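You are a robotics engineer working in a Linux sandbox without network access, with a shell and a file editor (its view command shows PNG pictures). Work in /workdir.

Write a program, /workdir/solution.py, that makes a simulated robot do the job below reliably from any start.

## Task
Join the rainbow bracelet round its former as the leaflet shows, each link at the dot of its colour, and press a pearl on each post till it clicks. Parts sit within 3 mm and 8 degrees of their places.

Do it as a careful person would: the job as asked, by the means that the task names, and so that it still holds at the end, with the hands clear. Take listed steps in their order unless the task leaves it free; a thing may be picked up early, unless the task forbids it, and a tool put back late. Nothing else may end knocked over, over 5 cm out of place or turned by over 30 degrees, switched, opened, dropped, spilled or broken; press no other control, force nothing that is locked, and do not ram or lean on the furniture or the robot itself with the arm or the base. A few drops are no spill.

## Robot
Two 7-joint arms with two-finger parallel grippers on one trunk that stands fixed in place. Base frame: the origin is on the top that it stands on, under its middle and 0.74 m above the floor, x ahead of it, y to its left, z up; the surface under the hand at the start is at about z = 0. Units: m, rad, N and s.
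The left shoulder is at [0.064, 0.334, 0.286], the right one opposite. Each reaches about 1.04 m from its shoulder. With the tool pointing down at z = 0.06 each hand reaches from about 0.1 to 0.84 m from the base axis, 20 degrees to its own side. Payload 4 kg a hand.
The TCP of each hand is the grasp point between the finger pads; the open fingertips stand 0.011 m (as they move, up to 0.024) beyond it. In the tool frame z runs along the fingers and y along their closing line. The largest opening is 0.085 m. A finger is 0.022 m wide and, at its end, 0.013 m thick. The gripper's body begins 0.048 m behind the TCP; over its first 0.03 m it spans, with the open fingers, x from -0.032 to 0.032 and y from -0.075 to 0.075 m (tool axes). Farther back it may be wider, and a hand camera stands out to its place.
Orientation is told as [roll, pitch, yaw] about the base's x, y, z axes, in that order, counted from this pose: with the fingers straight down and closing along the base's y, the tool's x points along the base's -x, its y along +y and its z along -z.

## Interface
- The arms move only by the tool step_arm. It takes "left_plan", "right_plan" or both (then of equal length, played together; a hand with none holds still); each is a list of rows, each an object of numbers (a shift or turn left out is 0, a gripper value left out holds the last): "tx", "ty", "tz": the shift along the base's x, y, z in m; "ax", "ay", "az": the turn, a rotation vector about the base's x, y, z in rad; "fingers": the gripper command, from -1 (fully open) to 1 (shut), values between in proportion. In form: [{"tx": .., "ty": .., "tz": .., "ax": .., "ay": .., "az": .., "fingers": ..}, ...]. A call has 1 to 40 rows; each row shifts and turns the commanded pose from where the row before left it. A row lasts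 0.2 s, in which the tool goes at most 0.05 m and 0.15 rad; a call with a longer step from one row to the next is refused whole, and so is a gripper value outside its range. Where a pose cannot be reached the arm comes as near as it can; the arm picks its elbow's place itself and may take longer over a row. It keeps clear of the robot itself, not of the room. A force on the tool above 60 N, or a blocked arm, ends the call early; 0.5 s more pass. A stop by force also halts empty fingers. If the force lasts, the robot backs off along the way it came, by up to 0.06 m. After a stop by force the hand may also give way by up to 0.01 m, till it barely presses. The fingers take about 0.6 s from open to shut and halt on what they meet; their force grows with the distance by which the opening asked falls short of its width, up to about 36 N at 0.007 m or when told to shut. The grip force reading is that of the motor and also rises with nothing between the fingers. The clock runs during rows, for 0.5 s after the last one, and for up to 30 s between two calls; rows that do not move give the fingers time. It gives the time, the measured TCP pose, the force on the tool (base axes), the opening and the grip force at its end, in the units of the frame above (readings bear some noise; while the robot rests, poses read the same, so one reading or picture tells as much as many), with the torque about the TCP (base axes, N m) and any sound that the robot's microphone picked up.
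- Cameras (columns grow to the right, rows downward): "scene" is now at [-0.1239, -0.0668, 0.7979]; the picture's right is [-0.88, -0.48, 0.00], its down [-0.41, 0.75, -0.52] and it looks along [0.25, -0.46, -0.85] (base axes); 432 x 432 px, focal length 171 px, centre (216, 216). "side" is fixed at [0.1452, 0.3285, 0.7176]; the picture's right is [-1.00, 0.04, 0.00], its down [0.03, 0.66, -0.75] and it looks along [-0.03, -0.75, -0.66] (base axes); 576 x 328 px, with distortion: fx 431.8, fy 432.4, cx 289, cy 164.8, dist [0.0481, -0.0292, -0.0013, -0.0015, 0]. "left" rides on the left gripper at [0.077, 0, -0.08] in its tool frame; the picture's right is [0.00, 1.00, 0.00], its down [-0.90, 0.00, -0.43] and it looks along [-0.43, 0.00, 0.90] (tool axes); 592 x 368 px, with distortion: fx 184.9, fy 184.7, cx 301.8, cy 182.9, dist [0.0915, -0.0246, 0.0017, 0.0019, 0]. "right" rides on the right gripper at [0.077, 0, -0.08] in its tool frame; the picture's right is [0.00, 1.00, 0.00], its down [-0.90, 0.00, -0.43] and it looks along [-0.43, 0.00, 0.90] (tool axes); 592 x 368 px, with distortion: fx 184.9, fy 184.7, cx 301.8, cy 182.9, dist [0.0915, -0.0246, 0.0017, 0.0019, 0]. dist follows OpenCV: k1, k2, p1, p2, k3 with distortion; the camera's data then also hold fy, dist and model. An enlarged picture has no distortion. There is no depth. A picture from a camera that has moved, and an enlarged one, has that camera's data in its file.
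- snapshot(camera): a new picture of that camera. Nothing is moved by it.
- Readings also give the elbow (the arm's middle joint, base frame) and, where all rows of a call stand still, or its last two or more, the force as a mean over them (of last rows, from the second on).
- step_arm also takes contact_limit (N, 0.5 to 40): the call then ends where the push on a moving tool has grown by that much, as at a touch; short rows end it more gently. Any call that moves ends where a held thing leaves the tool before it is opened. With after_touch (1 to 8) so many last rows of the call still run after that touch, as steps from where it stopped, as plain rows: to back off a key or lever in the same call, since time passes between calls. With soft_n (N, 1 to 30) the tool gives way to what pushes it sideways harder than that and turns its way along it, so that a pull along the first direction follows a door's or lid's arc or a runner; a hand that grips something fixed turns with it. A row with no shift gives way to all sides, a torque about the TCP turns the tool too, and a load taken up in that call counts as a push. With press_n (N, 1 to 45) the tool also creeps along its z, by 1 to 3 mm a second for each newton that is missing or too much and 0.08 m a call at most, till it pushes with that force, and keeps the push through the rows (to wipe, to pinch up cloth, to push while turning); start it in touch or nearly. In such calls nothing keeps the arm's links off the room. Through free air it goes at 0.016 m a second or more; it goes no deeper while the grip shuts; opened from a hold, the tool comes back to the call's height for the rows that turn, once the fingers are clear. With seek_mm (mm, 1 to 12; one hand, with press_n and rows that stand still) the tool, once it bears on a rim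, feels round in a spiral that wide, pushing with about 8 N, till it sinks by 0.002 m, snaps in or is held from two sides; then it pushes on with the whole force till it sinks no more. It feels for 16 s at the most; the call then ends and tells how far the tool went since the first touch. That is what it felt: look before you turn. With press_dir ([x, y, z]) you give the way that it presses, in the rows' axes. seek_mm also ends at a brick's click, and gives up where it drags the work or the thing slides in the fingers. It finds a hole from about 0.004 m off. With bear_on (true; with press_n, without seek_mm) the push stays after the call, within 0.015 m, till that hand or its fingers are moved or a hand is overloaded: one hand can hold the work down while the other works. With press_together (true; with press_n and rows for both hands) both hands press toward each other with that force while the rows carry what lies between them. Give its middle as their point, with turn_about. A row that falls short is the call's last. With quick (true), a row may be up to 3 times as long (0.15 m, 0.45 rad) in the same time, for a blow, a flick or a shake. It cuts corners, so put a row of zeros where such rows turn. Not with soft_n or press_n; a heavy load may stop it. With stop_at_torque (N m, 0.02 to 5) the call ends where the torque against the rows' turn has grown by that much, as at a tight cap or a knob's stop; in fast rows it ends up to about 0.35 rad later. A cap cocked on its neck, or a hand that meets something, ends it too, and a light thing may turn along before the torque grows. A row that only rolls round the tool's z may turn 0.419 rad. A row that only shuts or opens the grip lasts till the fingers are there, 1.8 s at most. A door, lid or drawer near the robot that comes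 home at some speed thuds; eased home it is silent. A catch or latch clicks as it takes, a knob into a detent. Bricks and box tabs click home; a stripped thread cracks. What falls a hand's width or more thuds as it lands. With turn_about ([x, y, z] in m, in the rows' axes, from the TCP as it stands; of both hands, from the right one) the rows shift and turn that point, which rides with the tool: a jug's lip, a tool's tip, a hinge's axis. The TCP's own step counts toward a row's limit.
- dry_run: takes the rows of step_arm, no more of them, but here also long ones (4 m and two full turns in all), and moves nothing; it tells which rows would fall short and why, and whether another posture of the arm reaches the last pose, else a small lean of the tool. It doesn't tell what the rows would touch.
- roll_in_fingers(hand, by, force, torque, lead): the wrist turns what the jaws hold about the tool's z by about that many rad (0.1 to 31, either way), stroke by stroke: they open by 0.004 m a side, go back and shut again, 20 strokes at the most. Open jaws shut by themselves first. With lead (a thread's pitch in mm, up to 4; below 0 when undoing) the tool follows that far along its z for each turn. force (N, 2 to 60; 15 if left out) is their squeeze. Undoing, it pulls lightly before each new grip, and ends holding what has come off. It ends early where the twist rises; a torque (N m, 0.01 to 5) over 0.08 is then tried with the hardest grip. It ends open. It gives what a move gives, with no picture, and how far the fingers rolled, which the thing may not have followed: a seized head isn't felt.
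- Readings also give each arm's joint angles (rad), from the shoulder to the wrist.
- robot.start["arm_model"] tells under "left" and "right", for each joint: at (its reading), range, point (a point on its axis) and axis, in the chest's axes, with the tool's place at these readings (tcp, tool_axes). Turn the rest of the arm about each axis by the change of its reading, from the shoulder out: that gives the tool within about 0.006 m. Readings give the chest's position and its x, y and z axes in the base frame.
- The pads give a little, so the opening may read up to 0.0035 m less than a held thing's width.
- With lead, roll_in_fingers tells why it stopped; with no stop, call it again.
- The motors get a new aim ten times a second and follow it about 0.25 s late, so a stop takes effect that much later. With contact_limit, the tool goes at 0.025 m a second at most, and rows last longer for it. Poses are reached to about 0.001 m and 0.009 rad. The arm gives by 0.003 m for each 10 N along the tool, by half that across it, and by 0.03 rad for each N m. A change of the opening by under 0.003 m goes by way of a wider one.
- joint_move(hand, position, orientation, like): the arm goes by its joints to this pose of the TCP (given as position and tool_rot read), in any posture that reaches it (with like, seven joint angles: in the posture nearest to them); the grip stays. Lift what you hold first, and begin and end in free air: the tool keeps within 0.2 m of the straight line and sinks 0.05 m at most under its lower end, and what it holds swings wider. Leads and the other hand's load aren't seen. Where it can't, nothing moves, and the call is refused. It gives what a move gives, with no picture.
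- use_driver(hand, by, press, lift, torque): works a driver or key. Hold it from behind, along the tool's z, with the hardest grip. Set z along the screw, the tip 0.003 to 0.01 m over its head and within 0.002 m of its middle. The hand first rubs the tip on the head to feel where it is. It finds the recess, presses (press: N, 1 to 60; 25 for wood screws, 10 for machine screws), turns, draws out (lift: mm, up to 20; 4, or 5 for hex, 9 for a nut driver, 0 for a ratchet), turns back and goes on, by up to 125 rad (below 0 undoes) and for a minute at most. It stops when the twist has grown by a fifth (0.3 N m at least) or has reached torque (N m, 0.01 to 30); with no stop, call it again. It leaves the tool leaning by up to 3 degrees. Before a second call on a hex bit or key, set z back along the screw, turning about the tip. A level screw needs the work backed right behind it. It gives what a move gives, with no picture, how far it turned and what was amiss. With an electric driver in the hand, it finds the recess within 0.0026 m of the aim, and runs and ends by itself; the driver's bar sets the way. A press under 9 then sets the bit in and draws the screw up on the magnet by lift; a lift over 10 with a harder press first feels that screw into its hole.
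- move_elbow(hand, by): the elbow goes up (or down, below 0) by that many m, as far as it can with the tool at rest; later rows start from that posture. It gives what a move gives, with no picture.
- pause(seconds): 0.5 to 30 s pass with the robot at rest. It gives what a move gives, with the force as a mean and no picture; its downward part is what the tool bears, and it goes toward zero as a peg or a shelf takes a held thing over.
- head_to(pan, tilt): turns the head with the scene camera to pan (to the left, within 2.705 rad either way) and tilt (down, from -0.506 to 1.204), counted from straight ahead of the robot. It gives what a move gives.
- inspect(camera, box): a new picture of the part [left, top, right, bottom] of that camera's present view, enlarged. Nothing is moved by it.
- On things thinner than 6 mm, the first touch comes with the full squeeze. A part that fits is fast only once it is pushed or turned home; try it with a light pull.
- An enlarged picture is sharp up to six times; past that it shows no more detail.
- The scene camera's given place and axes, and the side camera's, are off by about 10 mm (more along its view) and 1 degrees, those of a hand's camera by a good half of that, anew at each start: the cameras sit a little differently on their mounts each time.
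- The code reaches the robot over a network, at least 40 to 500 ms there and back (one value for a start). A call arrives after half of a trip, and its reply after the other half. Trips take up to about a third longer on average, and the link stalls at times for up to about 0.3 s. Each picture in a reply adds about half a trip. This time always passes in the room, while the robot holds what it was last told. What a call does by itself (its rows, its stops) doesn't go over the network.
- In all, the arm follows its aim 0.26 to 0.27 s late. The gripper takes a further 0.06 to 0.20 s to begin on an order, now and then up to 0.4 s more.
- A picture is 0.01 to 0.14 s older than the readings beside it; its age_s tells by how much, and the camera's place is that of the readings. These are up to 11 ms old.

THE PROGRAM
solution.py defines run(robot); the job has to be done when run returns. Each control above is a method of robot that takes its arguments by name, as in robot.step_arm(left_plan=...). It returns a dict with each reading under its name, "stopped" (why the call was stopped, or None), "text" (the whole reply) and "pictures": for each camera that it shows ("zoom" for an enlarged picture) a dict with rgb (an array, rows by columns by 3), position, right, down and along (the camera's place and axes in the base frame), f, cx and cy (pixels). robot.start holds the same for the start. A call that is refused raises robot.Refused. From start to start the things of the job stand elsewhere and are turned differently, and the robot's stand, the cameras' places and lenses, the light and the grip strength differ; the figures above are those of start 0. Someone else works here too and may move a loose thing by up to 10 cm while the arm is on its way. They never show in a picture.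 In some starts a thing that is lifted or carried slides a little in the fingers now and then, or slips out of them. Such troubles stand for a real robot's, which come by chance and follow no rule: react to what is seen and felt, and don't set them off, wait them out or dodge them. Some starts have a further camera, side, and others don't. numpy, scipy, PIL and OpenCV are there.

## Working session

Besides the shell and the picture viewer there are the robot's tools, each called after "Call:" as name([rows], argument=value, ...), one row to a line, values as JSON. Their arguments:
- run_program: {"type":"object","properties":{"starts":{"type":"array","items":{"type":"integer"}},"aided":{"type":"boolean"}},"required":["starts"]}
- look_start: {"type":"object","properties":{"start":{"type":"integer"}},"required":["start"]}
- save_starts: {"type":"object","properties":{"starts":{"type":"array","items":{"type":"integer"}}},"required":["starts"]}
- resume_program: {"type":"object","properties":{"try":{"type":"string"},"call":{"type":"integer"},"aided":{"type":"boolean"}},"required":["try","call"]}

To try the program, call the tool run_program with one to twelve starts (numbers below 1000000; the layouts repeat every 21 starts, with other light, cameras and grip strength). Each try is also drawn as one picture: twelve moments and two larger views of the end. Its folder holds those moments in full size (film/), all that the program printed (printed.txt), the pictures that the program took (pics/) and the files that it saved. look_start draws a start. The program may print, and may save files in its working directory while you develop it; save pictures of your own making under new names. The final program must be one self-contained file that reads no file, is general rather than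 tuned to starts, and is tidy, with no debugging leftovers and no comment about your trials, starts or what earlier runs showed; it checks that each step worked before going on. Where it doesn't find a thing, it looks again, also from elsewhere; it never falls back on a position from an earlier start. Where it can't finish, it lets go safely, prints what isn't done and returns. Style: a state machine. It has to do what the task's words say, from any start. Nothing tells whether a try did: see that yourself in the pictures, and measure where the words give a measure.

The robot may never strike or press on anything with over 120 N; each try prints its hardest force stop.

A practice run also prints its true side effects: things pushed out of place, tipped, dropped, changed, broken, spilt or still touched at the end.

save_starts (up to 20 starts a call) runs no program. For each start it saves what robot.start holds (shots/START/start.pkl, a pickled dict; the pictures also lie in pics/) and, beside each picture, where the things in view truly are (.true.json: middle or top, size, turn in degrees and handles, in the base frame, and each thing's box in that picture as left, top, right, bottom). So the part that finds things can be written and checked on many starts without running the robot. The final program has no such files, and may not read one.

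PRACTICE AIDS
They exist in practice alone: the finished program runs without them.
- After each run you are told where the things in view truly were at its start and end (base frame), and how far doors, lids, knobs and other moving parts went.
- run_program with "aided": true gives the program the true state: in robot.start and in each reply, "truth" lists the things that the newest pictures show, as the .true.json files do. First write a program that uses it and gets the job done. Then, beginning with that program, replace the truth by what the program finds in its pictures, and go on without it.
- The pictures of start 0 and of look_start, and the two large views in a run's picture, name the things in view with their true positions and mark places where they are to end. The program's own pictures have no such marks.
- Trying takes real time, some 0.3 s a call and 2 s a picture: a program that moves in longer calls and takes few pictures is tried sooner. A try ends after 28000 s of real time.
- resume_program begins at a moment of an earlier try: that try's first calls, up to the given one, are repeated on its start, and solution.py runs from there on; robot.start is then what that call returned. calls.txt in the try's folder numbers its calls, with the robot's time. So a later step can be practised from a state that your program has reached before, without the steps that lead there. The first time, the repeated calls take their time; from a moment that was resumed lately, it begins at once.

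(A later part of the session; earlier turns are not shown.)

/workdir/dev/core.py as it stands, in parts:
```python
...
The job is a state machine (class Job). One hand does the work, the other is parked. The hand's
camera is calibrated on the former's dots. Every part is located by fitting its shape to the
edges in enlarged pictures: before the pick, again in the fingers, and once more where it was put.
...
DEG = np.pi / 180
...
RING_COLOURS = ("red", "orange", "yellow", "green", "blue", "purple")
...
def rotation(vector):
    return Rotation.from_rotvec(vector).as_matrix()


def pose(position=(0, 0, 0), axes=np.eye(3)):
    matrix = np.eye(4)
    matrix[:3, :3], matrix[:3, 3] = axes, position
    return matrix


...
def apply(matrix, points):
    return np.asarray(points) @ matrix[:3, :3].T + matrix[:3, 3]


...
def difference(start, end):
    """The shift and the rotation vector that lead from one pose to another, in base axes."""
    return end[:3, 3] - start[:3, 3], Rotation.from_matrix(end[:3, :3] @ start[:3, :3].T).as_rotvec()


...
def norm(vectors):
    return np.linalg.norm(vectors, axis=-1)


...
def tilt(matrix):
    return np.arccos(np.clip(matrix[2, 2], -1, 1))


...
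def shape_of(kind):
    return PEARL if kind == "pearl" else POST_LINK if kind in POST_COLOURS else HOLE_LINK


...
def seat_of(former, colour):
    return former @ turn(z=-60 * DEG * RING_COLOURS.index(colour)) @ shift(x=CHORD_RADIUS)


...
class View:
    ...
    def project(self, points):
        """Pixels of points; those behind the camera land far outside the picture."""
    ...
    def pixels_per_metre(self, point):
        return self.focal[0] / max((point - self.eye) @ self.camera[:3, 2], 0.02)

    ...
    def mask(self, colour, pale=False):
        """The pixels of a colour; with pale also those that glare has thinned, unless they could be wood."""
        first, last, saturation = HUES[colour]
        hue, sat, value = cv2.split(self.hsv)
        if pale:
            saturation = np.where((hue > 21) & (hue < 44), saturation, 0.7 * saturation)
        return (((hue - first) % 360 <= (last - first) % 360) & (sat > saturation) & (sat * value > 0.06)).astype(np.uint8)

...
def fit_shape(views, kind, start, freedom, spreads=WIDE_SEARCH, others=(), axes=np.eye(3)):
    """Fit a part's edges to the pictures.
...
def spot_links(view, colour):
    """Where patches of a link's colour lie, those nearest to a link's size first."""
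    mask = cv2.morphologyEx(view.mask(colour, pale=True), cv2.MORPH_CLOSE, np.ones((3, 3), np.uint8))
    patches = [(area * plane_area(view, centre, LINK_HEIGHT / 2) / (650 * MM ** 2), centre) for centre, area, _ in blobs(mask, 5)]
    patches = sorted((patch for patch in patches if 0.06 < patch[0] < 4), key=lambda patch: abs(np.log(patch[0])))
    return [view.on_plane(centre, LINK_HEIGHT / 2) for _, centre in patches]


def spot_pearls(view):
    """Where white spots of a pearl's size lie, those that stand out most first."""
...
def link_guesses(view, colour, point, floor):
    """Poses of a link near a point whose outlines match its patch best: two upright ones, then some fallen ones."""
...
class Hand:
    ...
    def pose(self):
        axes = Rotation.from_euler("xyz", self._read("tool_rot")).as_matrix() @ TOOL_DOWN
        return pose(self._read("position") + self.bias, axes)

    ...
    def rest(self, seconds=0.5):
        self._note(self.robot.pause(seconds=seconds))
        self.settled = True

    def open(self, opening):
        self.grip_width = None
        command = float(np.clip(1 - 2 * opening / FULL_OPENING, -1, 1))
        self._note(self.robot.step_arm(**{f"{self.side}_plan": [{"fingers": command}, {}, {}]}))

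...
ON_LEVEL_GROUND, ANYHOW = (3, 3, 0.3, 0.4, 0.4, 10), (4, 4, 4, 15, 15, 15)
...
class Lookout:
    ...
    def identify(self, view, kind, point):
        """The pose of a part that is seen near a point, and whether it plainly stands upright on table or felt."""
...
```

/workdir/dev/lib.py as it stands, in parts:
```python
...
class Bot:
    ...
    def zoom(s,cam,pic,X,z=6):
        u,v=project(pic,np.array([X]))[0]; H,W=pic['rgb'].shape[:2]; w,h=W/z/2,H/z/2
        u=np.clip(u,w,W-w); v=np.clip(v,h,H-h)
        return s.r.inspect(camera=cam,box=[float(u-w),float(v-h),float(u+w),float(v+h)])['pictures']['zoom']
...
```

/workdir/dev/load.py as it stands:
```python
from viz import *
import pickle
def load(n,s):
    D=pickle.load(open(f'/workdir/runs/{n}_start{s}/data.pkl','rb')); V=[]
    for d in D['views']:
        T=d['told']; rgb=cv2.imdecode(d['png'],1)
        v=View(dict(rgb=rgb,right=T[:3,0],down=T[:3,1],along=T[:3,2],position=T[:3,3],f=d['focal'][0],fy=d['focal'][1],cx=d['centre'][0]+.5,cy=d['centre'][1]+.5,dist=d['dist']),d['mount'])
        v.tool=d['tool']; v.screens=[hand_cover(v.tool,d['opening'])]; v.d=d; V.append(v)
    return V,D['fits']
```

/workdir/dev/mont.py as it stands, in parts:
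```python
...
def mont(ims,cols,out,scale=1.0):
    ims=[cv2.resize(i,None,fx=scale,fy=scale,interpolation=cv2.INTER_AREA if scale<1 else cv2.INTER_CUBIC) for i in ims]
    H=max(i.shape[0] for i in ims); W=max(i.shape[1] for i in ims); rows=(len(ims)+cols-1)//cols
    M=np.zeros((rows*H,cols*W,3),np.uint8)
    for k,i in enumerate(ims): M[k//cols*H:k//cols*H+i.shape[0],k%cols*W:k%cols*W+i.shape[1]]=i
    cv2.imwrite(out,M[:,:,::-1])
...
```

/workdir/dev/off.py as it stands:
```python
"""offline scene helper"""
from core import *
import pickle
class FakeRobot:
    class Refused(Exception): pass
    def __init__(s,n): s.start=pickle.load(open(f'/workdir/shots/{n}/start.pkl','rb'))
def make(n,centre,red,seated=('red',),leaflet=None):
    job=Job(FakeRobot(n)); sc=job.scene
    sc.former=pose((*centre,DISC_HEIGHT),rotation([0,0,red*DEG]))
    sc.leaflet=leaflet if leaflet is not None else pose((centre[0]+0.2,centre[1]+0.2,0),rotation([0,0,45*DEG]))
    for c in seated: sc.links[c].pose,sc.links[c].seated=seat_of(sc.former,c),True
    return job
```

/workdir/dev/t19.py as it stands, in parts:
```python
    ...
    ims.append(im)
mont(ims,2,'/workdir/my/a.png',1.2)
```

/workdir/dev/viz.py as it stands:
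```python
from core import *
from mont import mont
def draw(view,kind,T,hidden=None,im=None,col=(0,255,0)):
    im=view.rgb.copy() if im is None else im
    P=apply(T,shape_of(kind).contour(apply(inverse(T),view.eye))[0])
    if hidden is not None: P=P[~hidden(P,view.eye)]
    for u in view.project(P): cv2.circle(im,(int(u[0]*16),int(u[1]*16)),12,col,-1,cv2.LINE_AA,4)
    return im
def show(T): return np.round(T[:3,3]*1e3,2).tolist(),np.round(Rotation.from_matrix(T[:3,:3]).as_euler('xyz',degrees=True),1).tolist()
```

Call:
run_program(starts=[42,43,44,45,46,50], aided=true)

```text
start 42: the program ran to its end; ended at 514 s after 263 calls; force stops 0; side effects: none; picture: runs/027_start42/film.png
truly, at the start (base frame, m): bracelet link middle [0.158, -0.429, 0.011], turned 25.0 degrees; bracelet link middle [0.068, -0.135, 0.015], turned 50.0 degrees; bracelet link middle [0.0, -0.224, 0.011], turned -109.0 degrees; bracelet link middle [0.266, -0.351, 0.015], turned 58.0 degrees; bracelet link middle [0.217, -0.409, 0.011], turned 68.0 degrees; pearl cap middle [0.16, -0.117, 0.011], turned -47.0 degrees; pearl cap middle [0.194, -0.153, 0.011], turned -47.0 degrees; pearl cap middle [0.228, -0.19, 0.011], turned -47.0 degrees; pearl cap middle [0.262, -0.227, 0.011], turned -47.0 degrees; pearl cap middle [0.296, -0.264, 0.011], turned -47.0 degrees; pearl cap middle [0.33, -0.3, 0.011], turned -47.0 degrees; rainbow bracelet leaflet middle [0.358, -0.017, 0.133], turned -28.0 degrees; felt pearl pad middle [0.245, -0.209, 0.003], turned -47.0 degrees; starter link middle [0.179, -0.245, 0.027], turned 45.0 degrees
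truly, at the end (base frame, m): bracelet link middle [0.158, -0.429, 0.011], turned 25.0 degrees; bracelet link middle [0.121, -0.146, 0.008], turned -7.0 degrees; bracelet link middle [0.05, -0.153, 0.008], turned -72.0 degrees; bracelet link middle [0.216, -0.349, 0.007], turned 172.0 degrees; bracelet link middle [0.193, -0.452, 0.011], turned -72.0 degrees; pearl cap middle [0.088, -0.151, 0.006], turned 83.0 degrees; pearl cap middle [0.179, -0.185, 0.007], turned 171.0 degrees; pearl cap middle [0.273, -0.291, 0.006], turned -91.0 degrees; pearl cap middle [0.199, -0.21, 0.006], turned -19.0 degrees; pearl cap middle [0.292, -0.359, 0.006], turned 80.0 degrees; pearl cap middle [0.242, -0.355, 0.006], turned 114.0 degrees; starter link middle [0.179, -0.245, 0.027], turned 45.0 degrees; felt pearl pad middle [0.245, -0.208, 0.003], turned -47.0 degrees; rainbow bracelet leaflet middle [0.358, -0.017, 0.133], turned -28.0 degrees
bracelet link (0.158, -0.429, 0.011) 25.0 0
bracelet link (0.121, -0.146, 0.008) -7.0 90
bracelet link (0.05, -0.153, 0.008) -72.0 73
bracelet link (0.216, -0.349, 0.007) 172.0 102
bracelet link (0.193, -0.452, 0.011) -72.0 180
pearl cap (0.088, -0.151, 0.006) 83.0 180
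pearl cap (0.179, -0.185, 0.007) 171.0 105
pearl cap (0.273, -0.291, 0.006) -91.0 86
pearl cap (0.199, -0.21, 0.006) -19.0 0
pearl cap (0.292, -0.359, 0.006) 80.0 85
pearl cap (0.242, -0.355, 0.006) 114.0 85
Not done: blue link, yellow link, orange link, green link, purple link, pearl 5, pearl 4, pearl 6, pearl 3, pearl 1, pearl 2

start 43: the program ran to its end; ended at 434 s after 219 calls; force stops 0; side effects: none; picture: runs/027_start43/film.png
truly, at the start (base frame, m): bracelet link middle [0.169, -0.389, 0.011], turned 9.0 degrees; bracelet link middle [0.074, -0.12, 0.015], turned 90.0 degrees; bracelet link middle [0.035, -0.235, 0.011], turned -132.0 degrees; bracelet link middle [0.251, -0.315, 0.015], turned 83.0 degrees; bracelet link middle [0.261, -0.399, 0.011], turned 50.0 degrees; pearl cap middle [0.189, -0.136, 0.011], turned -42.0 degrees; pearl cap middle [0.226, -0.169, 0.011], turned -42.0 degrees; pearl cap middle [0.263, -0.202, 0.011], turned -42.0 degrees; pearl cap middle [0.301, -0.236, 0.011], turned -42.0 degrees; pearl cap middle [0.338, -0.269, 0.011], turned -42.0 degrees; rainbow bracelet leaflet middle [0.312, 0.043, 0.133], turned -31.0 degrees; sealed paste pot middle [0.813, -0.318, 0.042], turned -45.0 degrees
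truly, at the end (base frame, m): bracelet link middle [0.167, -0.389, 0.011], turned 16.0 degrees; bracelet link middle [0.112, -0.157, 0.008], turned -64.0 degrees; bracelet link middle [0.065, -0.16, 0.008], turned -123.0 degrees; bracelet link middle [0.358, -0.358, 0.008], turned 18.0 degrees; bracelet link middle [0.197, -0.368, 0.011], turned 78.0 degrees; pearl cap middle [0.093, -0.186, 0.006], turned -128.0 degrees; pearl cap middle [0.205, -0.195, 0.006], turned 43.0 degrees; pearl cap middle [0.242, -0.304, 0.006], turned -51.0 degrees; pearl cap middle [0.26, -0.185, 0.011], turned 8.0 degrees; pearl cap middle [0.232, -0.256, 0.006], turned 10.0 degrees; pearl cap middle [0.224, -0.292, 0.006], turned -102.0 degrees; starter link middle [0.179, -0.245, 0.027], turned 45.0 degrees; felt pearl pad middle [0.245, -0.186, 0.003], turned -42.0 degrees; rainbow bracelet leaflet middle [0.312, 0.043, 0.133], turned -31.0 degrees
bracelet link (0.167, -0.389, 0.011) 16.0 0
bracelet link (0.112, -0.157, 0.008) -64.0 90
bracelet link (0.065, -0.16, 0.008) -123.0 73
bracelet link (0.358, -0.358, 0.008) 18.0 90
bracelet link (0.197, -0.368, 0.011) 78.0 0
pearl cap (0.093, -0.186, 0.006) -128.0 0
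pearl cap (0.205, -0.195, 0.006) 43.0 180
pearl cap (0.242, -0.304, 0.006) -51.0 0
pearl cap (0.26, -0.185, 0.011) 8.0 180
pearl cap (0.232, -0.256, 0.006) 10.0 85
pearl cap (0.224, -0.292, 0.006) -102.0 0
Not done: blue link, yellow link, orange link, green link, purple link, pearl 5, pearl 4, pearl 6, pearl 3, pearl 1, pearl 2

start 44: the program ran to its end; ended at 536 s after 249 calls; force stops 0; side effects: none; picture: runs/027_start44/film.png
truly, at the start (base frame, m): bracelet link middle [0.223, -0.39, 0.011], turned 15.0 degrees; bracelet link middle [0.014, -0.135, 0.015], turned 44.0 degrees; bracelet link middle [0.042, -0.094, 0.011], turned -135.0 degrees; bracelet link middle [0.301, -0.371, 0.015], turned 55.0 degrees; bracelet link middle [0.417, -0.41, 0.011], turned 50.0 degrees; pearl cap middle [0.112, -0.084, 0.011], turned -37.0 degrees; pearl cap middle [0.152, -0.114, 0.011], turned -37.0 degrees; pearl cap middle [0.192, -0.144, 0.011], turned -37.0 degrees; pearl cap middle [0.232, -0.174, 0.011], turned -37.0 degrees; pearl cap middle [0.272, -0.204, 0.011], turned -37.0 degrees; pearl cap middle [0.312, -0.234, 0.011], turned -37.0 degrees; rainbow bracelet leaflet middle [0.408, -0.038, 0.133], turned -56.0 degrees; felt pearl pad middle [0.212, -0.159, 0.003], turned -37.0 degrees; starter link middle [0.179, -0.245, 0.027], turned 45.0 degrees
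truly, at the end (base frame, m): bracelet link middle [0.393, -0.321, 0.008], turned -77.0 degrees; bracelet link middle [0.023, -0.208, 0.008], turned -151.0 degrees; bracelet link middle [0.163, -0.166, 0.009], turned -100.0 degrees; bracelet link middle [0.206, -0.407, 0.008], turned 122.0 degrees; bracelet link middle [0.331, -0.436, 0.008], turned -73.0 degrees; pearl cap middle [0.069, -0.233, 0.006], turned -75.0 degrees; pearl cap middle [0.131, -0.153, 0.006], turned -37.0 degrees; pearl cap middle [0.242, -0.184, 0.011], turned 168.0 degrees; pearl cap middle [0.148, -0.183, 0.006], turned -35.0 degrees; pearl cap middle [0.224, -0.23, 0.006], turned -35.0 degrees; pearl cap middle [0.247, -0.197, 0.011], turned -30.0 degrees; starter link middle [0.179, -0.245, 0.027], turned 45.0 degrees; felt pearl pad middle [0.212, -0.159, 0.003], turned -37.0 degrees; rainbow bracelet leaflet middle [0.408, -0.038, 0.133], turned -56.0 degrees
bracelet link (0.393, -0.321, 0.008) -77.0 90
bracelet link (0.023, -0.208, 0.008) -151.0 90
bracelet link (0.163, -0.166, 0.009) -100.0 95
bracelet link (0.206, -0.407, 0.008) 122.0 90
bracelet link (0.331, -0.436, 0.008) -73.0 90
pearl cap (0.069, -0.233, 0.006) -75.0 85
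pearl cap (0.131, -0.153, 0.006) -37.0 0
pearl cap (0.242, -0.184, 0.011) 168.0 180
pearl cap (0.148, -0.183, 0.006) -35.0 85
pearl cap (0.224, -0.23, 0.006) -35.0 0
pearl cap (0.247, -0.197, 0.011) -30.0 0
Not done: blue link, yellow link, orange link, green link, purple link, pearl 5, pearl 4, pearl 6, pearl 3, pearl 1, pearl 2

start 45: the program ran to its end; ended at 485 s after 254 calls; force stops 0; side effects: none; picture: runs/027_start45/film.png
truly, at the start (base frame, m): bracelet link middle [0.212, -0.408, 0.011], turned 15.0 degrees; bracelet link middle [0.119, -0.146, 0.015], turned 66.0 degrees; bracelet link middle [0.043, -0.14, 0.011], turned -118.0 degrees; bracelet link middle [0.306, -0.4, 0.015], turned 73.0 degrees; bracelet link middle [0.251, -0.506, 0.011], turned 85.0 degrees; pearl cap middle [0.14, -0.048, 0.011], turned -49.0 degrees; pearl cap middle [0.173, -0.085, 0.011], turned -49.0 degrees; pearl cap middle [0.206, -0.123, 0.011], turned -49.0 degrees; pearl cap middle [0.239, -0.16, 0.011], turned -49.0 degrees; pearl cap middle [0.272, -0.198, 0.011], turned -49.0 degrees; pearl cap middle [0.305, -0.235, 0.011], turned -49.0 degrees; rainbow bracelet leaflet middle [0.428, -0.115, 0.133], turned -42.0 degrees; felt pearl pad middle [0.223, -0.142, 0.003], turned -49.0 degrees; starter link middle [0.179, -0.245, 0.027], turned 45.0 degrees
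truly, at the end (base frame, m): bracelet link middle [0.183, -0.357, 0.011], turned 48.0 degrees; bracelet link middle [0.141, -0.189, 0.013], turned 68.0 degrees; bracelet link middle [0.049, -0.096, 0.008], turned 37.0 degrees; bracelet link middle [0.215, -0.485, 0.008], turned -177.0 degrees; bracelet link middle [0.278, -0.501, 0.008], turned 108.0 degrees; pearl cap middle [0.11, -0.108, 0.006], turned -51.0 degrees; pearl cap middle [0.161, -0.13, 0.006], turned -28.0 degrees; pearl cap middle [0.159, -0.148, 0.006], turned -64.0 degrees; pearl cap middle [0.201, -0.188, 0.006], turned 44.0 degrees; pearl cap middle [0.25, -0.123, 0.006], turned -1.0 degrees; pearl cap middle [0.342, -0.278, 0.006], turned 138.0 degrees; rainbow bracelet leaflet middle [0.428, -0.115, 0.133], turned -42.0 degrees; starter link middle [0.179, -0.245, 0.027], turned 45.0 degrees; felt pearl pad middle [0.223, -0.142, 0.003], turned -49.0 degrees
bracelet link (0.183, -0.357, 0.011) 48.0 180
bracelet link (0.141, -0.189, 0.013) 68.0 102
bracelet link (0.049, -0.096, 0.008) 37.0 73
bracelet link (0.215, -0.485, 0.008) -177.0 90
bracelet link (0.278, -0.501, 0.008) 108.0 73
pearl cap (0.11, -0.108, 0.006) -51.0 86
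pearl cap (0.161, -0.13, 0.006) -28.0 0
pearl cap (0.159, -0.148, 0.006) -64.0 0
pearl cap (0.201, -0.188, 0.006) 44.0 180
pearl cap (0.25, -0.123, 0.006) -1.0 85
pearl cap (0.342, -0.278, 0.006) 138.0 180
Not done: blue link, yellow link, orange link, green link, purple link, pearl 5, pearl 4, pearl 6, pearl 3, pearl 1, pearl 2

start 46: the program ran to its end; ended at 385 s after 195 calls; force stops 0; side effects: none; picture: runs/027_start46/film.png
truly, at the start (base frame, m): bracelet link middle [0.186, -0.41, 0.011], turned 17.0 degrees; bracelet link middle [0.1, -0.077, 0.015], turned 50.0 degrees; bracelet link middle [0.038, -0.086, 0.011], turned -148.0 degrees; bracelet link middle [0.237, -0.349, 0.015], turned 85.0 degrees; bracelet link middle [0.273, -0.482, 0.011], turned 57.0 degrees; pearl cap middle [0.201, -0.157, 0.011], turned -49.0 degrees; pearl cap middle [0.233, -0.195, 0.011], turned -49.0 degrees; pearl cap middle [0.266, -0.232, 0.011], turned -49.0 degrees; pearl cap middle [0.299, -0.27, 0.011], turned -49.0 degrees; pearl cap middle [0.331, -0.308, 0.011], turned -49.0 degrees; pearl cap middle [0.364, -0.346, 0.011], turned -49.0 degrees; rainbow bracelet leaflet middle [0.328, 0.002, 0.133], turned -51.0 degrees; felt pearl pad middle [0.282, -0.251, 0.003], turned -49.0 degrees
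truly, at the end (base frame, m): bracelet link middle [0.186, -0.41, 0.011], turned 17.0 degrees; bracelet link middle [0.1, -0.077, 0.015], turned 50.0 degrees; bracelet link middle [0.038, -0.086, 0.011], turned -148.0 degrees; bracelet link middle [0.273, -0.377, 0.007], turned -67.0 degrees; bracelet link middle [0.242, -0.409, 0.011], turned 60.0 degrees; pearl cap middle [0.23, -0.267, 0.006], turned -57.0 degrees; pearl cap middle [0.35, -0.229, 0.006], turned 162.0 degrees; pearl cap middle [0.188, -0.362, 0.006], turned -31.0 degrees; pearl cap middle [0.239, -0.302, 0.006], turned -48.0 degrees; pearl cap middle [0.26, -0.344, 0.006], turned -49.0 degrees; starter link middle [0.179, -0.245, 0.027], turned 45.0 degrees; felt pearl pad middle [0.282, -0.251, 0.003], turned -49.0 degrees; rainbow bracelet leaflet middle [0.328, 0.002, 0.133], turned -51.0 degrees
bracelet link (0.186, -0.41, 0.011) 17.0 0
bracelet link (0.1, -0.077, 0.015) 50.0 0
bracelet link (0.038, -0.086, 0.011) -148.0 0
bracelet link (0.273, -0.377, 0.007) -67.0 102
bracelet link (0.242, -0.409, 0.011) 60.0 0
pearl cap (0.036, -0.238, 0.006) 13.0 180
pearl cap (0.23, -0.267, 0.006) -57.0 0
pearl cap (0.35, -0.229, 0.006) 162.0 85
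pearl cap (0.188, -0.362, 0.006) -31.0 85
pearl cap (0.239, -0.302, 0.006) -48.0 0
pearl cap (0.26, -0.344, 0.006) -49.0 0
Not done: blue link, yellow link, orange link, green link, purple link, pearl 5, pearl 4, pearl 6, pearl 3, pearl 1, pearl 2

start 50: the program ran to its end; ended at 403 s after 223 calls; force stops 0; side effects: none; picture: runs/027_start50/film.png
truly, at the start (base frame, m): bracelet link middle [0.457, 0.209, 0.011], turned 178.0 degrees; bracelet link middle [0.315, -0.125, 0.015], turned -179.0 degrees; bracelet link middle [0.401, -0.165, 0.011], turned 24.0 degrees; bracelet link middle [0.406, 0.191, 0.015], turned -137.0 degrees; bracelet link middle [0.423, 0.285, 0.011], turned -145.0 degrees; pearl cap middle [0.317, -0.039, 0.011], turned 91.0 degrees; pearl cap middle [0.316, 0.011, 0.011], turned 91.0 degrees; pearl cap middle [0.315, 0.061, 0.011], turned 91.0 degrees; pearl cap middle [0.314, 0.111, 0.011], turned 91.0 degrees; pearl cap middle [0.313, 0.161, 0.011], turned 91.0 degrees; pearl cap middle [0.312, 0.211, 0.011], turned 91.0 degrees; starter link middle [0.396, 0.05, 0.027], turned -180.0 degrees; felt pearl pad middle [0.315, 0.086, 0.003], turned 91.0 degrees; rainbow bracelet leaflet middle [0.169, -0.023, 0.133], turned 89.0 degrees
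truly, at the end (base frame, m): bracelet link middle [0.496, 0.181, 0.011], turned -21.0 degrees; bracelet link middle [0.369, -0.12, 0.015], turned 168.0 degrees; bracelet link middle [0.423, -0.052, 0.008], turned -41.0 degrees; bracelet link middle [0.462, 0.204, 0.008], turned -92.0 degrees; bracelet link middle [0.458, 0.248, 0.008], turned -152.0 degrees; pearl cap middle [0.375, -0.002, 0.006], turned 111.0 degrees; pearl cap middle [0.407, 0.02, 0.019], turned 137.0 degrees; pearl cap middle [0.377, 0.112, 0.006], turned 93.0 degrees; pearl cap middle [0.358, 0.101, 0.006], turned 88.0 degrees; pearl cap middle [0.368, 0.151, 0.006], turned 131.0 degrees; pearl cap middle [0.312, 0.144, 0.011], turned 69.0 degrees; felt pearl pad middle [0.315, 0.087, 0.003], turned 91.0 degrees; starter link middle [0.396, 0.05, 0.027], turned -180.0 degrees; rainbow bracelet leaflet middle [0.169, -0.023, 0.133], turned 89.0 degrees; sealed paste pot middle [0.0, 0.55, 0.042], turned 90.0 degrees; masking tape roll middle [-0.02, 0.45, 0.012], turned 90.0 degrees
bracelet link (0.496, 0.181, 0.011) -21.0 180
bracelet link (0.369, -0.12, 0.015) 168.0 0
bracelet link (0.423, -0.052, 0.008) -41.0 90
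bracelet link (0.462, 0.204, 0.008) -92.0 90
bracelet link (0.458, 0.248, 0.008) -152.0 90
pearl cap (0.375, -0.002, 0.006) 111.0 0
pearl cap (0.407, 0.02, 0.019) 137.0 126
pearl cap (0.377, 0.112, 0.006) 93.0 0
pearl cap (0.358, 0.101, 0.006) 88.0 0
pearl cap (0.368, 0.151, 0.006) 131.0 180
pearl cap (0.312, 0.144, 0.011) 69.0 0
Not done: blue link, yellow link, orange link, green link, purple link, pearl 1, pearl 2, pearl 3, pearl 6, pearl 4, pearl 5
```

```bash
cd /workdir/dev && cat > fallen.py <<'E'
from load import *
def cases(n='027',starts=(42,43,44,45,46,50)):
    """per start: views, overview ids, and list of (truth, far view, close views)"""
    for s in starts:
        V,F=load(n,s); L=[l for l in open(f'/workdir/runs/{n}_start{s}/log.txt')]
        c0=int([l for l in L if 'CHECK_ALL' in l][0].split()[1][1:])
        cal=[l for l in L if 'calibrated' in l][0]; f=[float(x) for x in cal.split('(')[1].split(')')[0].replace('|','').split()]
        former=pose(np.array(f[:3])*MM,rotation(UP*f[5]*DEG))
        lf=[float(x) for x in [l for l in L if 'leaflet' in l][-1].split('(')[1].split(')')[0].replace('|','').split()]; leaflet=pose(np.array(lf[:3])*MM,rotation(UP*lf[5]*DEG))
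        late=[v for v in V if v.d['call']>c0]; over=[v for v in late if v.focal[0]<250]; zoom=[v for v in late if v.focal[0]>=250]
        T={}
        for v in over:
            for t in v.d['truth']:
                if t['name'] in('pearl cap','bracelet link') and all(norm(np.array(t['centre'])-k)>.004 for k in T): T[tuple(t['centre'])]=t
        out=[]; rest=zoom[len(T):]
        for t,far in zip(T.values(),zoom):
            close=[]
            while rest and t.get('tilt') and norm(rest[0].project(np.array(t['centre']))-[296,184])<45: close.append(rest.pop(0))
            out.append((t,far,close))
        yield s,former,leaflet,over,out
def crop(v,c,span=0.03,size=160,im=None):
    u=v.project(np.array(c)); h=span/2*v.pixels_per_metre(np.array(c)); k=size/(2*h)
    return cv2.warpAffine(v.rgb if im is None else im,np.array([[k,0,-k*(u[0]-h)],[0,k,-k*(u[1]-h)]]),(size,size),flags=cv2.INTER_CUBIC)
E
cat > t21.py <<'E'
from fallen import *
ims=[]
for s,former,lf,over,C in cases():
    for t,far,close in C:
        if 'pearl' in t['name'] and t.get('tilt'):
            row=[crop(v,t['centre'],0.026,125) for v in [far]+close]+[np.zeros((125,125,3),np.uint8)]*3
            cv2.putText(row[0],f"{s} {t['tilt']}",(2,12),0,.45,(255,0,0)); ims+=row[:4]
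mont(ims,12,'/workdir/my/a.png',1)
E
python3 t21.py
```

```text
(no output)
```

View /workdir/my/a.png

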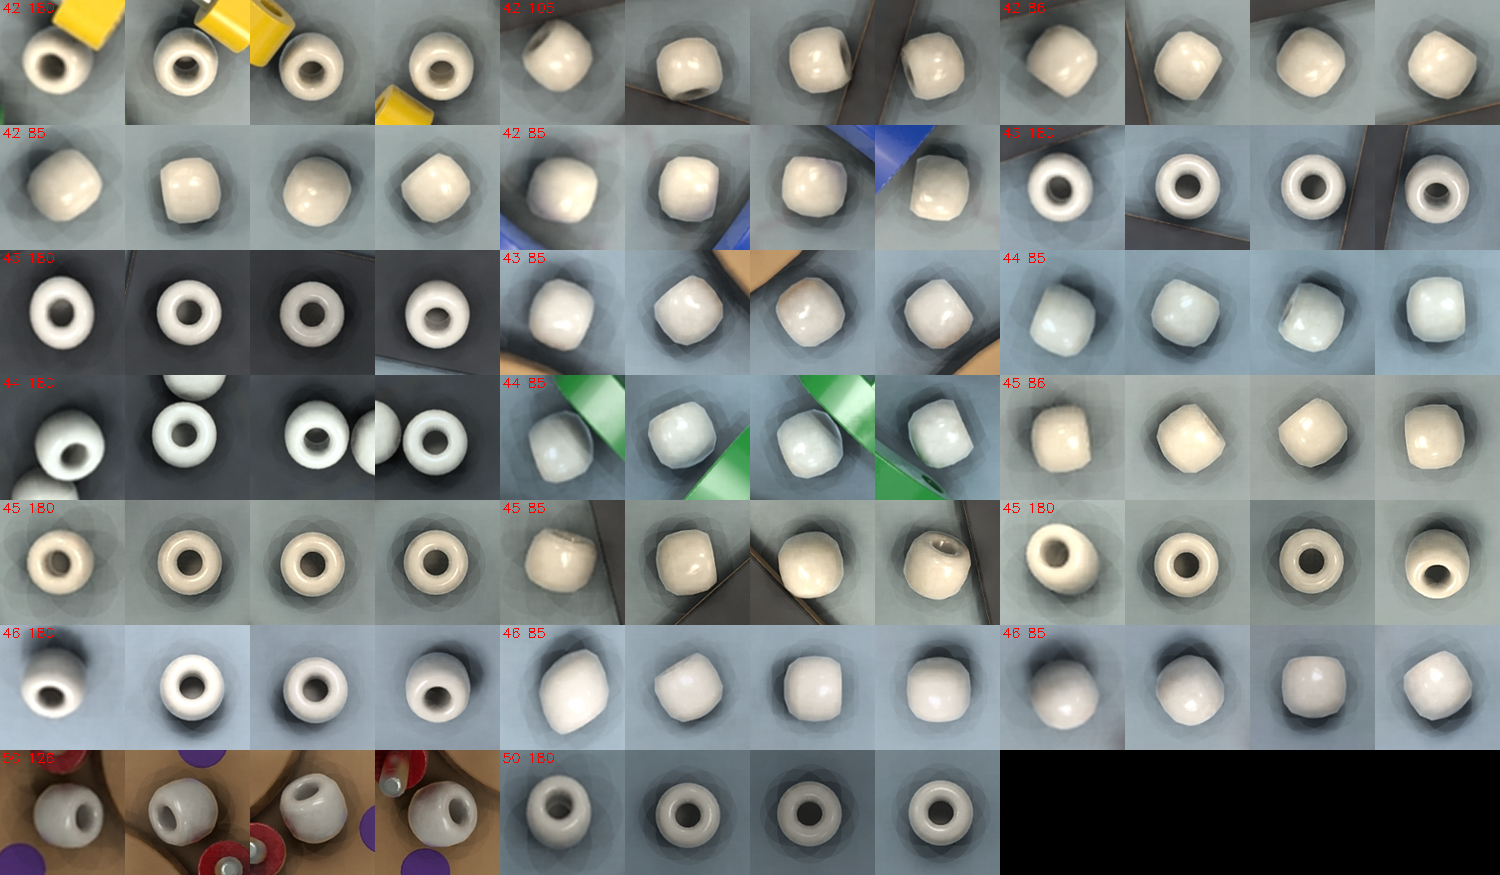

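```bash
cd /workdir/dev && cat > t22.py <<'E'
from fallen import *
for s,former,lf,over,C in cases():
    P=[np.array(t['centre']) for t,_,_ in C if 'pearl' in t['name']]; tl=[t['tilt'] for t,_,_ in C if 'pearl' in t['name']]
    print(s,tl)
    for v in over:
        S=[p for p in spot_pearls(v) if norm(p-former[:3,3])<.6]; U=v.project(np.array(S)) if S else np.zeros((0,2))
        vis=[any(norm(np.array(t['centre'])-p)<.003 for t in v.d['truth']) for p in P]
        print('   n',len(S),[ (int(np.argmin(norm(U-v.project(p)))) if len(S) and norm(U-v.project(p)).min()<3 else '-' if k else 'hid') for p,k in zip(P,vis)])
ims=[]
for s,former,lf,over,C in cases(starts=(44,46,42,50)):
    v=over[0]; im=v.rgb.copy()
    for k,p in enumerate(spot_pearls(v)):
        u=v.project(p).round().astype(int); cv2.circle(im,u.tolist(),8,(255,0,0),1)
    ims.append(im)
mont(ims,2,'/workdir/my/a.png',1.3)
E
python3 t22.py
```

```text
42 [180, 105, 86, 0, 85, 85]
   n 13 ['-', 4, 5, 0, 7, 10]
   n 8 ['-', 1, 6, 0, 5, 7]
   n 11 ['-', 3, 5, 1, 8, 4]
43 [0, 180, 0, 180, 85, 0]
   n 17 [5, '-', 6, 0, 7, 2]
   n 11 [2, 10, 4, 0, 5, 3]
   n 21 [5, 12, 3, 0, 1, 4]
44 [85, 0, 180, 85, 0, 0]
   n 16 [4, 1, '-', 0, 3, 2]
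   n 15 [6, 5, '-', 3, 4, 7]
   n 15 [3, 2, '-', 1, 4, 5]
45 [86, 0, 0, 180, 85, 180]
   n 13 [10, 4, 7, '-', 8, '-']
   n 11 [2, 0, 1, '-', 4, '-']
   n 10 [4, 1, 2, '-', 3, '-']
46 [180, 0, 85, 85, 0, 0]
   n 13 ['-', 4, 6, 7, 5, 3]
   n 13 ['-', 4, 5, 2, 3, 0]
   n 15 ['-', 1, 3, 5, 0, 2]
50 [0, 126, 0, 0, 180, 0]
   n 17 [5, 2, 3, 4, '-', 0]
   n 15 [2, 1, 4, 3, 11, 0]
   n 17 [3, 1, 6, 2, '-', 0]
```

View /workdir/my/a.png

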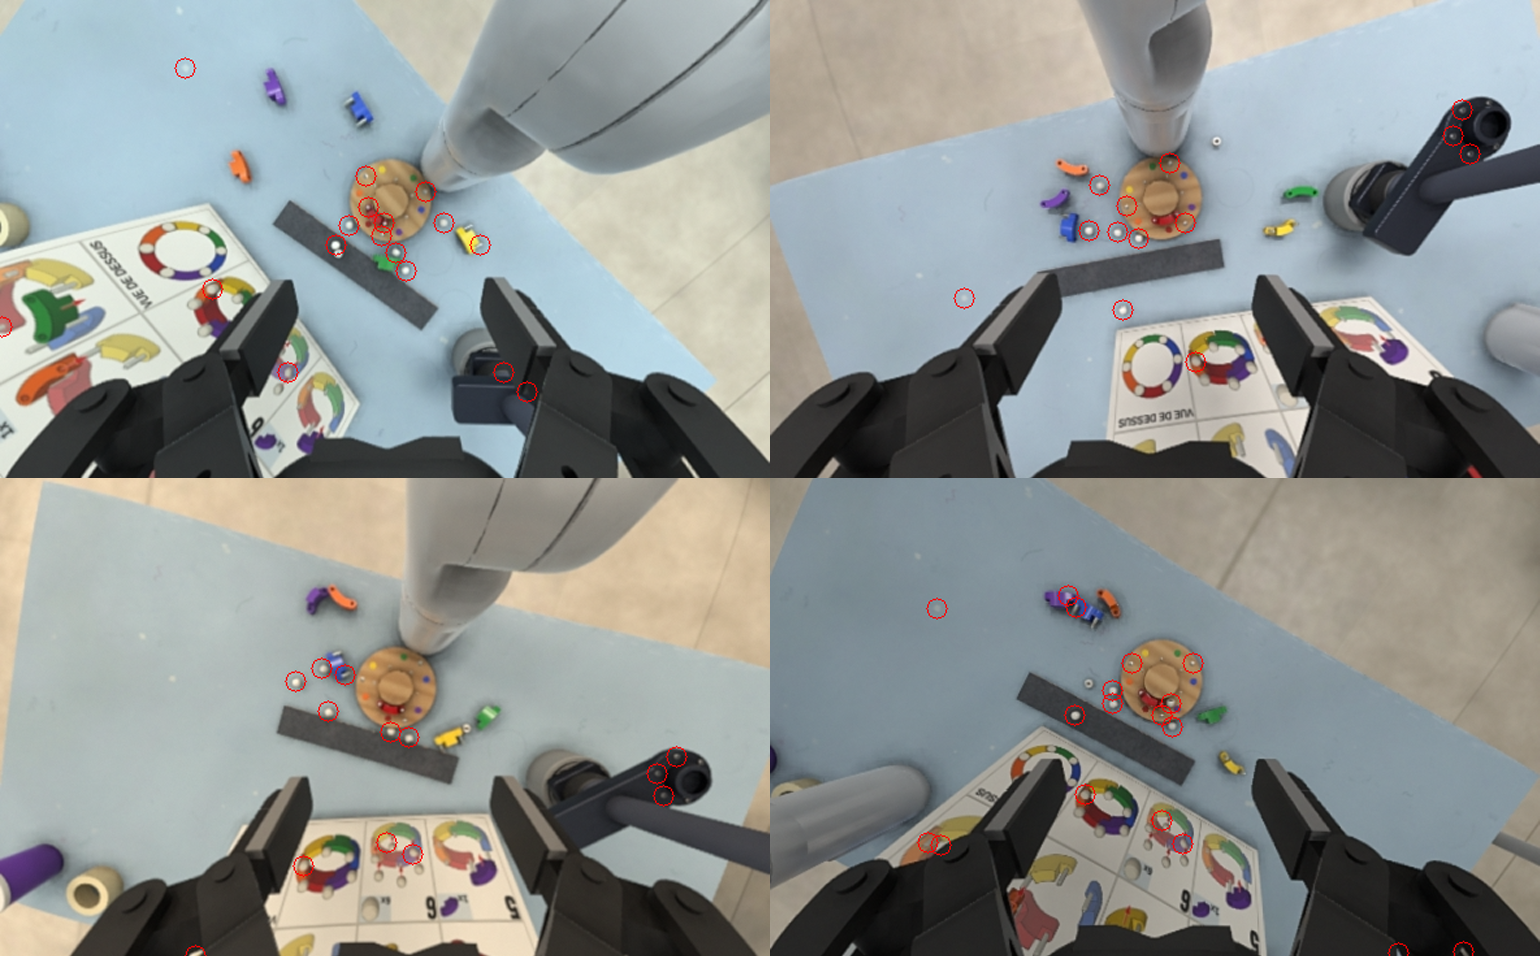

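```bash
cd /workdir/dev && cat > t23.py <<'E'
from fallen import *
import time
from off import make
def colour(v,c):
    u=v.project(np.array(c)); m=cv2.circle(np.zeros((v.height,v.width),np.uint8),u.round().astype(int).tolist(),int(.011*v.pixels_per_metre(np.array(c))),1,-1)
    return max(RING_COLOURS[1:],key=lambda k:(v.mask(k)&m).sum())
if __name__=='__main__':
  ims=[]
  for s,former,lf,over,C in cases():
    job=make(0,(0,0),0); sc=job.scene; sc.former=former; sc.leaflet=lf; sc.links['red'].pose=seat_of(former,'red')
    for t,far,close in C:
        if 'link' not in t['name']: continue
        k=colour(far,t['centre']); c=np.array(t['centre']); pts=spot_links(over[-1],k); rank=[i for i,p in enumerate(pts) if norm((p-c)[:2])<.02]
        if not rank: print(s,k,'not spotted'); continue
        t0=time.time(); fit,st=job.lookout.identify(far,k,pts[rank[0]])
        line=f"{s} {k:6} true tilt {t['tilt']:3} yaw {t['yaw']:5} rank {rank[0]} | id {fit.score:.2f} tilt {tilt(fit.pose)/DEG:4.0f} {st} {time.time()-t0:.1f}s"
        if close:
            t0=time.time(); point=apply(fit.pose,shape_of(k).middle)
            G=[g for v in close for g in link_guesses(v,k,point,sc.table)]
            fits=sorted((fit_shape(close,k,g,ANYHOW) for g in G),key=lambda f:-f.score); f=fits[0]
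            other=[x.score for x in fits if norm(difference(x.pose,f.pose)[1])>.4][:1]
            line+=f" | ex {f.score:.2f} next {np.round(other,2)} tilt {tilt(f.pose)/DEG:4.0f} low {apply(f.pose,shape_of(k).corners)[:,2].min()*1e3:.1f} {time.time()-t0:.1f}s"
            ims+=[crop(v,c,.06,180,draw(v,k,f.pose)) for v in close[:1]]
        print(line)
  mont(ims,8,'/workdir/my/a.png',1)
E
python3 t23.py
```

```text
42 orange true tilt   0 yaw  25.0 rank 1 | id 0.89 tilt    0 True 0.4s
42 yellow true tilt  90 yaw  -7.0 rank 2 | id 0.79 tilt   88 False 1.3s | ex 0.78 next [0.36] tilt   90 low 0.4 3.7s
42 green  true tilt  73 yaw -72.0 rank 1 | id 0.90 tilt   72 False 1.1s | ex 0.76 next [0.47] tilt   73 low 0.1 3.2s
42 blue   true tilt 102 yaw 172.0 rank 0 | id 0.75 tilt  101 False 1.2s | ex 0.82 next [0.36] tilt  101 low -0.4 3.2s
42 purple true tilt 180 yaw -72.0 rank 0 | id 0.77 tilt  179 False 1.1s | ex 0.67 next [0.44] tilt  179 low 0.4 3.4s
43 orange true tilt   0 yaw  16.0 rank 5 | id 0.21 tilt    7 False 1.0s
43 yellow true tilt  90 yaw -64.0 rank 2 | id 0.81 tilt   90 False 1.1s | ex 0.77 next [0.52] tilt   89 low 0.6 3.2s
43 green  true tilt  73 yaw -123.0 rank 2 | id 0.87 tilt   73 False 1.0s | ex 0.88 next [0.34] tilt   73 low -0.5 3.5s
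43 blue   true tilt  90 yaw  18.0 rank 0 | id 0.81 tilt   90 False 1.2s | ex 0.84 next [0.55] tilt   92 low 0.5 3.5s
43 purple true tilt   0 yaw  78.0 rank 0 | id 0.84 tilt    0 True 0.5s
44 orange true tilt  90 yaw -77.0 rank 3 | id 0.86 tilt   91 False 1.0s | ex 0.82 next [0.79] tilt   90 low 0.8 3.2s
44 yellow true tilt  90 yaw -151.0 rank 3 | id 0.76 tilt   90 False 1.3s | ex 0.82 next [0.37] tilt   90 low 0.0 3.3s
44 green  true tilt  95 yaw -100.0 rank 2 | id 0.79 tilt   95 False 1.0s | ex 0.77 next [0.49] tilt   94 low -1.0 2.9s
44 blue   true tilt  90 yaw 122.0 rank 2 | id 0.75 tilt   90 False 1.0s | ex 0.78 next [0.45] tilt   89 low -0.5 3.2s
44 purple true tilt  90 yaw -73.0 rank 2 | id 0.76 tilt   90 False 1.1s | ex 0.78 next [0.7] tilt   90 low 0.3 3.1s
45 orange true tilt 180 yaw  48.0 rank 0 | id 0.86 tilt  180 False 0.9s | ex 0.74 next [0.41] tilt  180 low 0.1 3.2s
45 yellow true tilt 102 yaw  68.0 rank 4 | id 0.88 tilt  101 False 1.1s | ex 0.79 next [0.44] tilt  102 low -0.5 3.3s
45 green  true tilt  73 yaw  37.0 rank 3 | id 0.52 tilt   86 False 1.0s | ex 0.46 next [0.33] tilt   81 low -1.8 3.0s
45 blue   true tilt  90 yaw -177.0 rank 1 | id 0.81 tilt   89 False 1.1s | ex 0.74 next [0.43] tilt   89 low 0.3 3.1s
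45 purple true tilt  73 yaw 108.0 rank 2 | id 0.77 tilt   74 False 0.9s | ex 0.55 next [0.37] tilt   87 low -3.1 2.6s
46 orange true tilt   0 yaw  17.0 rank 0 | id 0.90 tilt    0 True 0.4s
46 yellow true tilt   0 yaw  50.0 rank 0 | id 0.80 tilt    0 True 0.5s
46 green  true tilt   0 yaw -148.0 rank 2 | id 0.85 tilt    1 True 0.4s
46 blue   true tilt 102 yaw -67.0 rank 1 | id 0.87 tilt  101 False 1.2s | ex 0.79 next [0.39] tilt  101 low -0.1 3.1s
46 purple true tilt   0 yaw  60.0 rank 1 | id 0.92 tilt    0 True 0.4s
50 orange true tilt 180 yaw -21.0 rank 0 | id 0.80 tilt  179 False 1.1s | ex 0.75 next [0.64] tilt  180 low -0.7 3.0s
50 yellow true tilt   0 yaw 168.0 rank 1 | id 0.84 tilt    0 True 0.4s
50 green  true tilt  90 yaw -41.0 rank 3 | id 0.81 tilt   93 False 1.0s | ex 0.78 next [0.6] tilt   91 low 0.1 2.9s
50 blue   true tilt  90 yaw -92.0 rank 3 | id 0.87 tilt   90 False 1.1s | ex 0.81 next [0.71] tilt   88 low -0.4 3.1s
50 purple true tilt  90 yaw -152.0 rank 2 | id 0.55 tilt   83 False 1.1s | ex 0.81 next [0.55] tilt   88 low -0.5 3.0s
```

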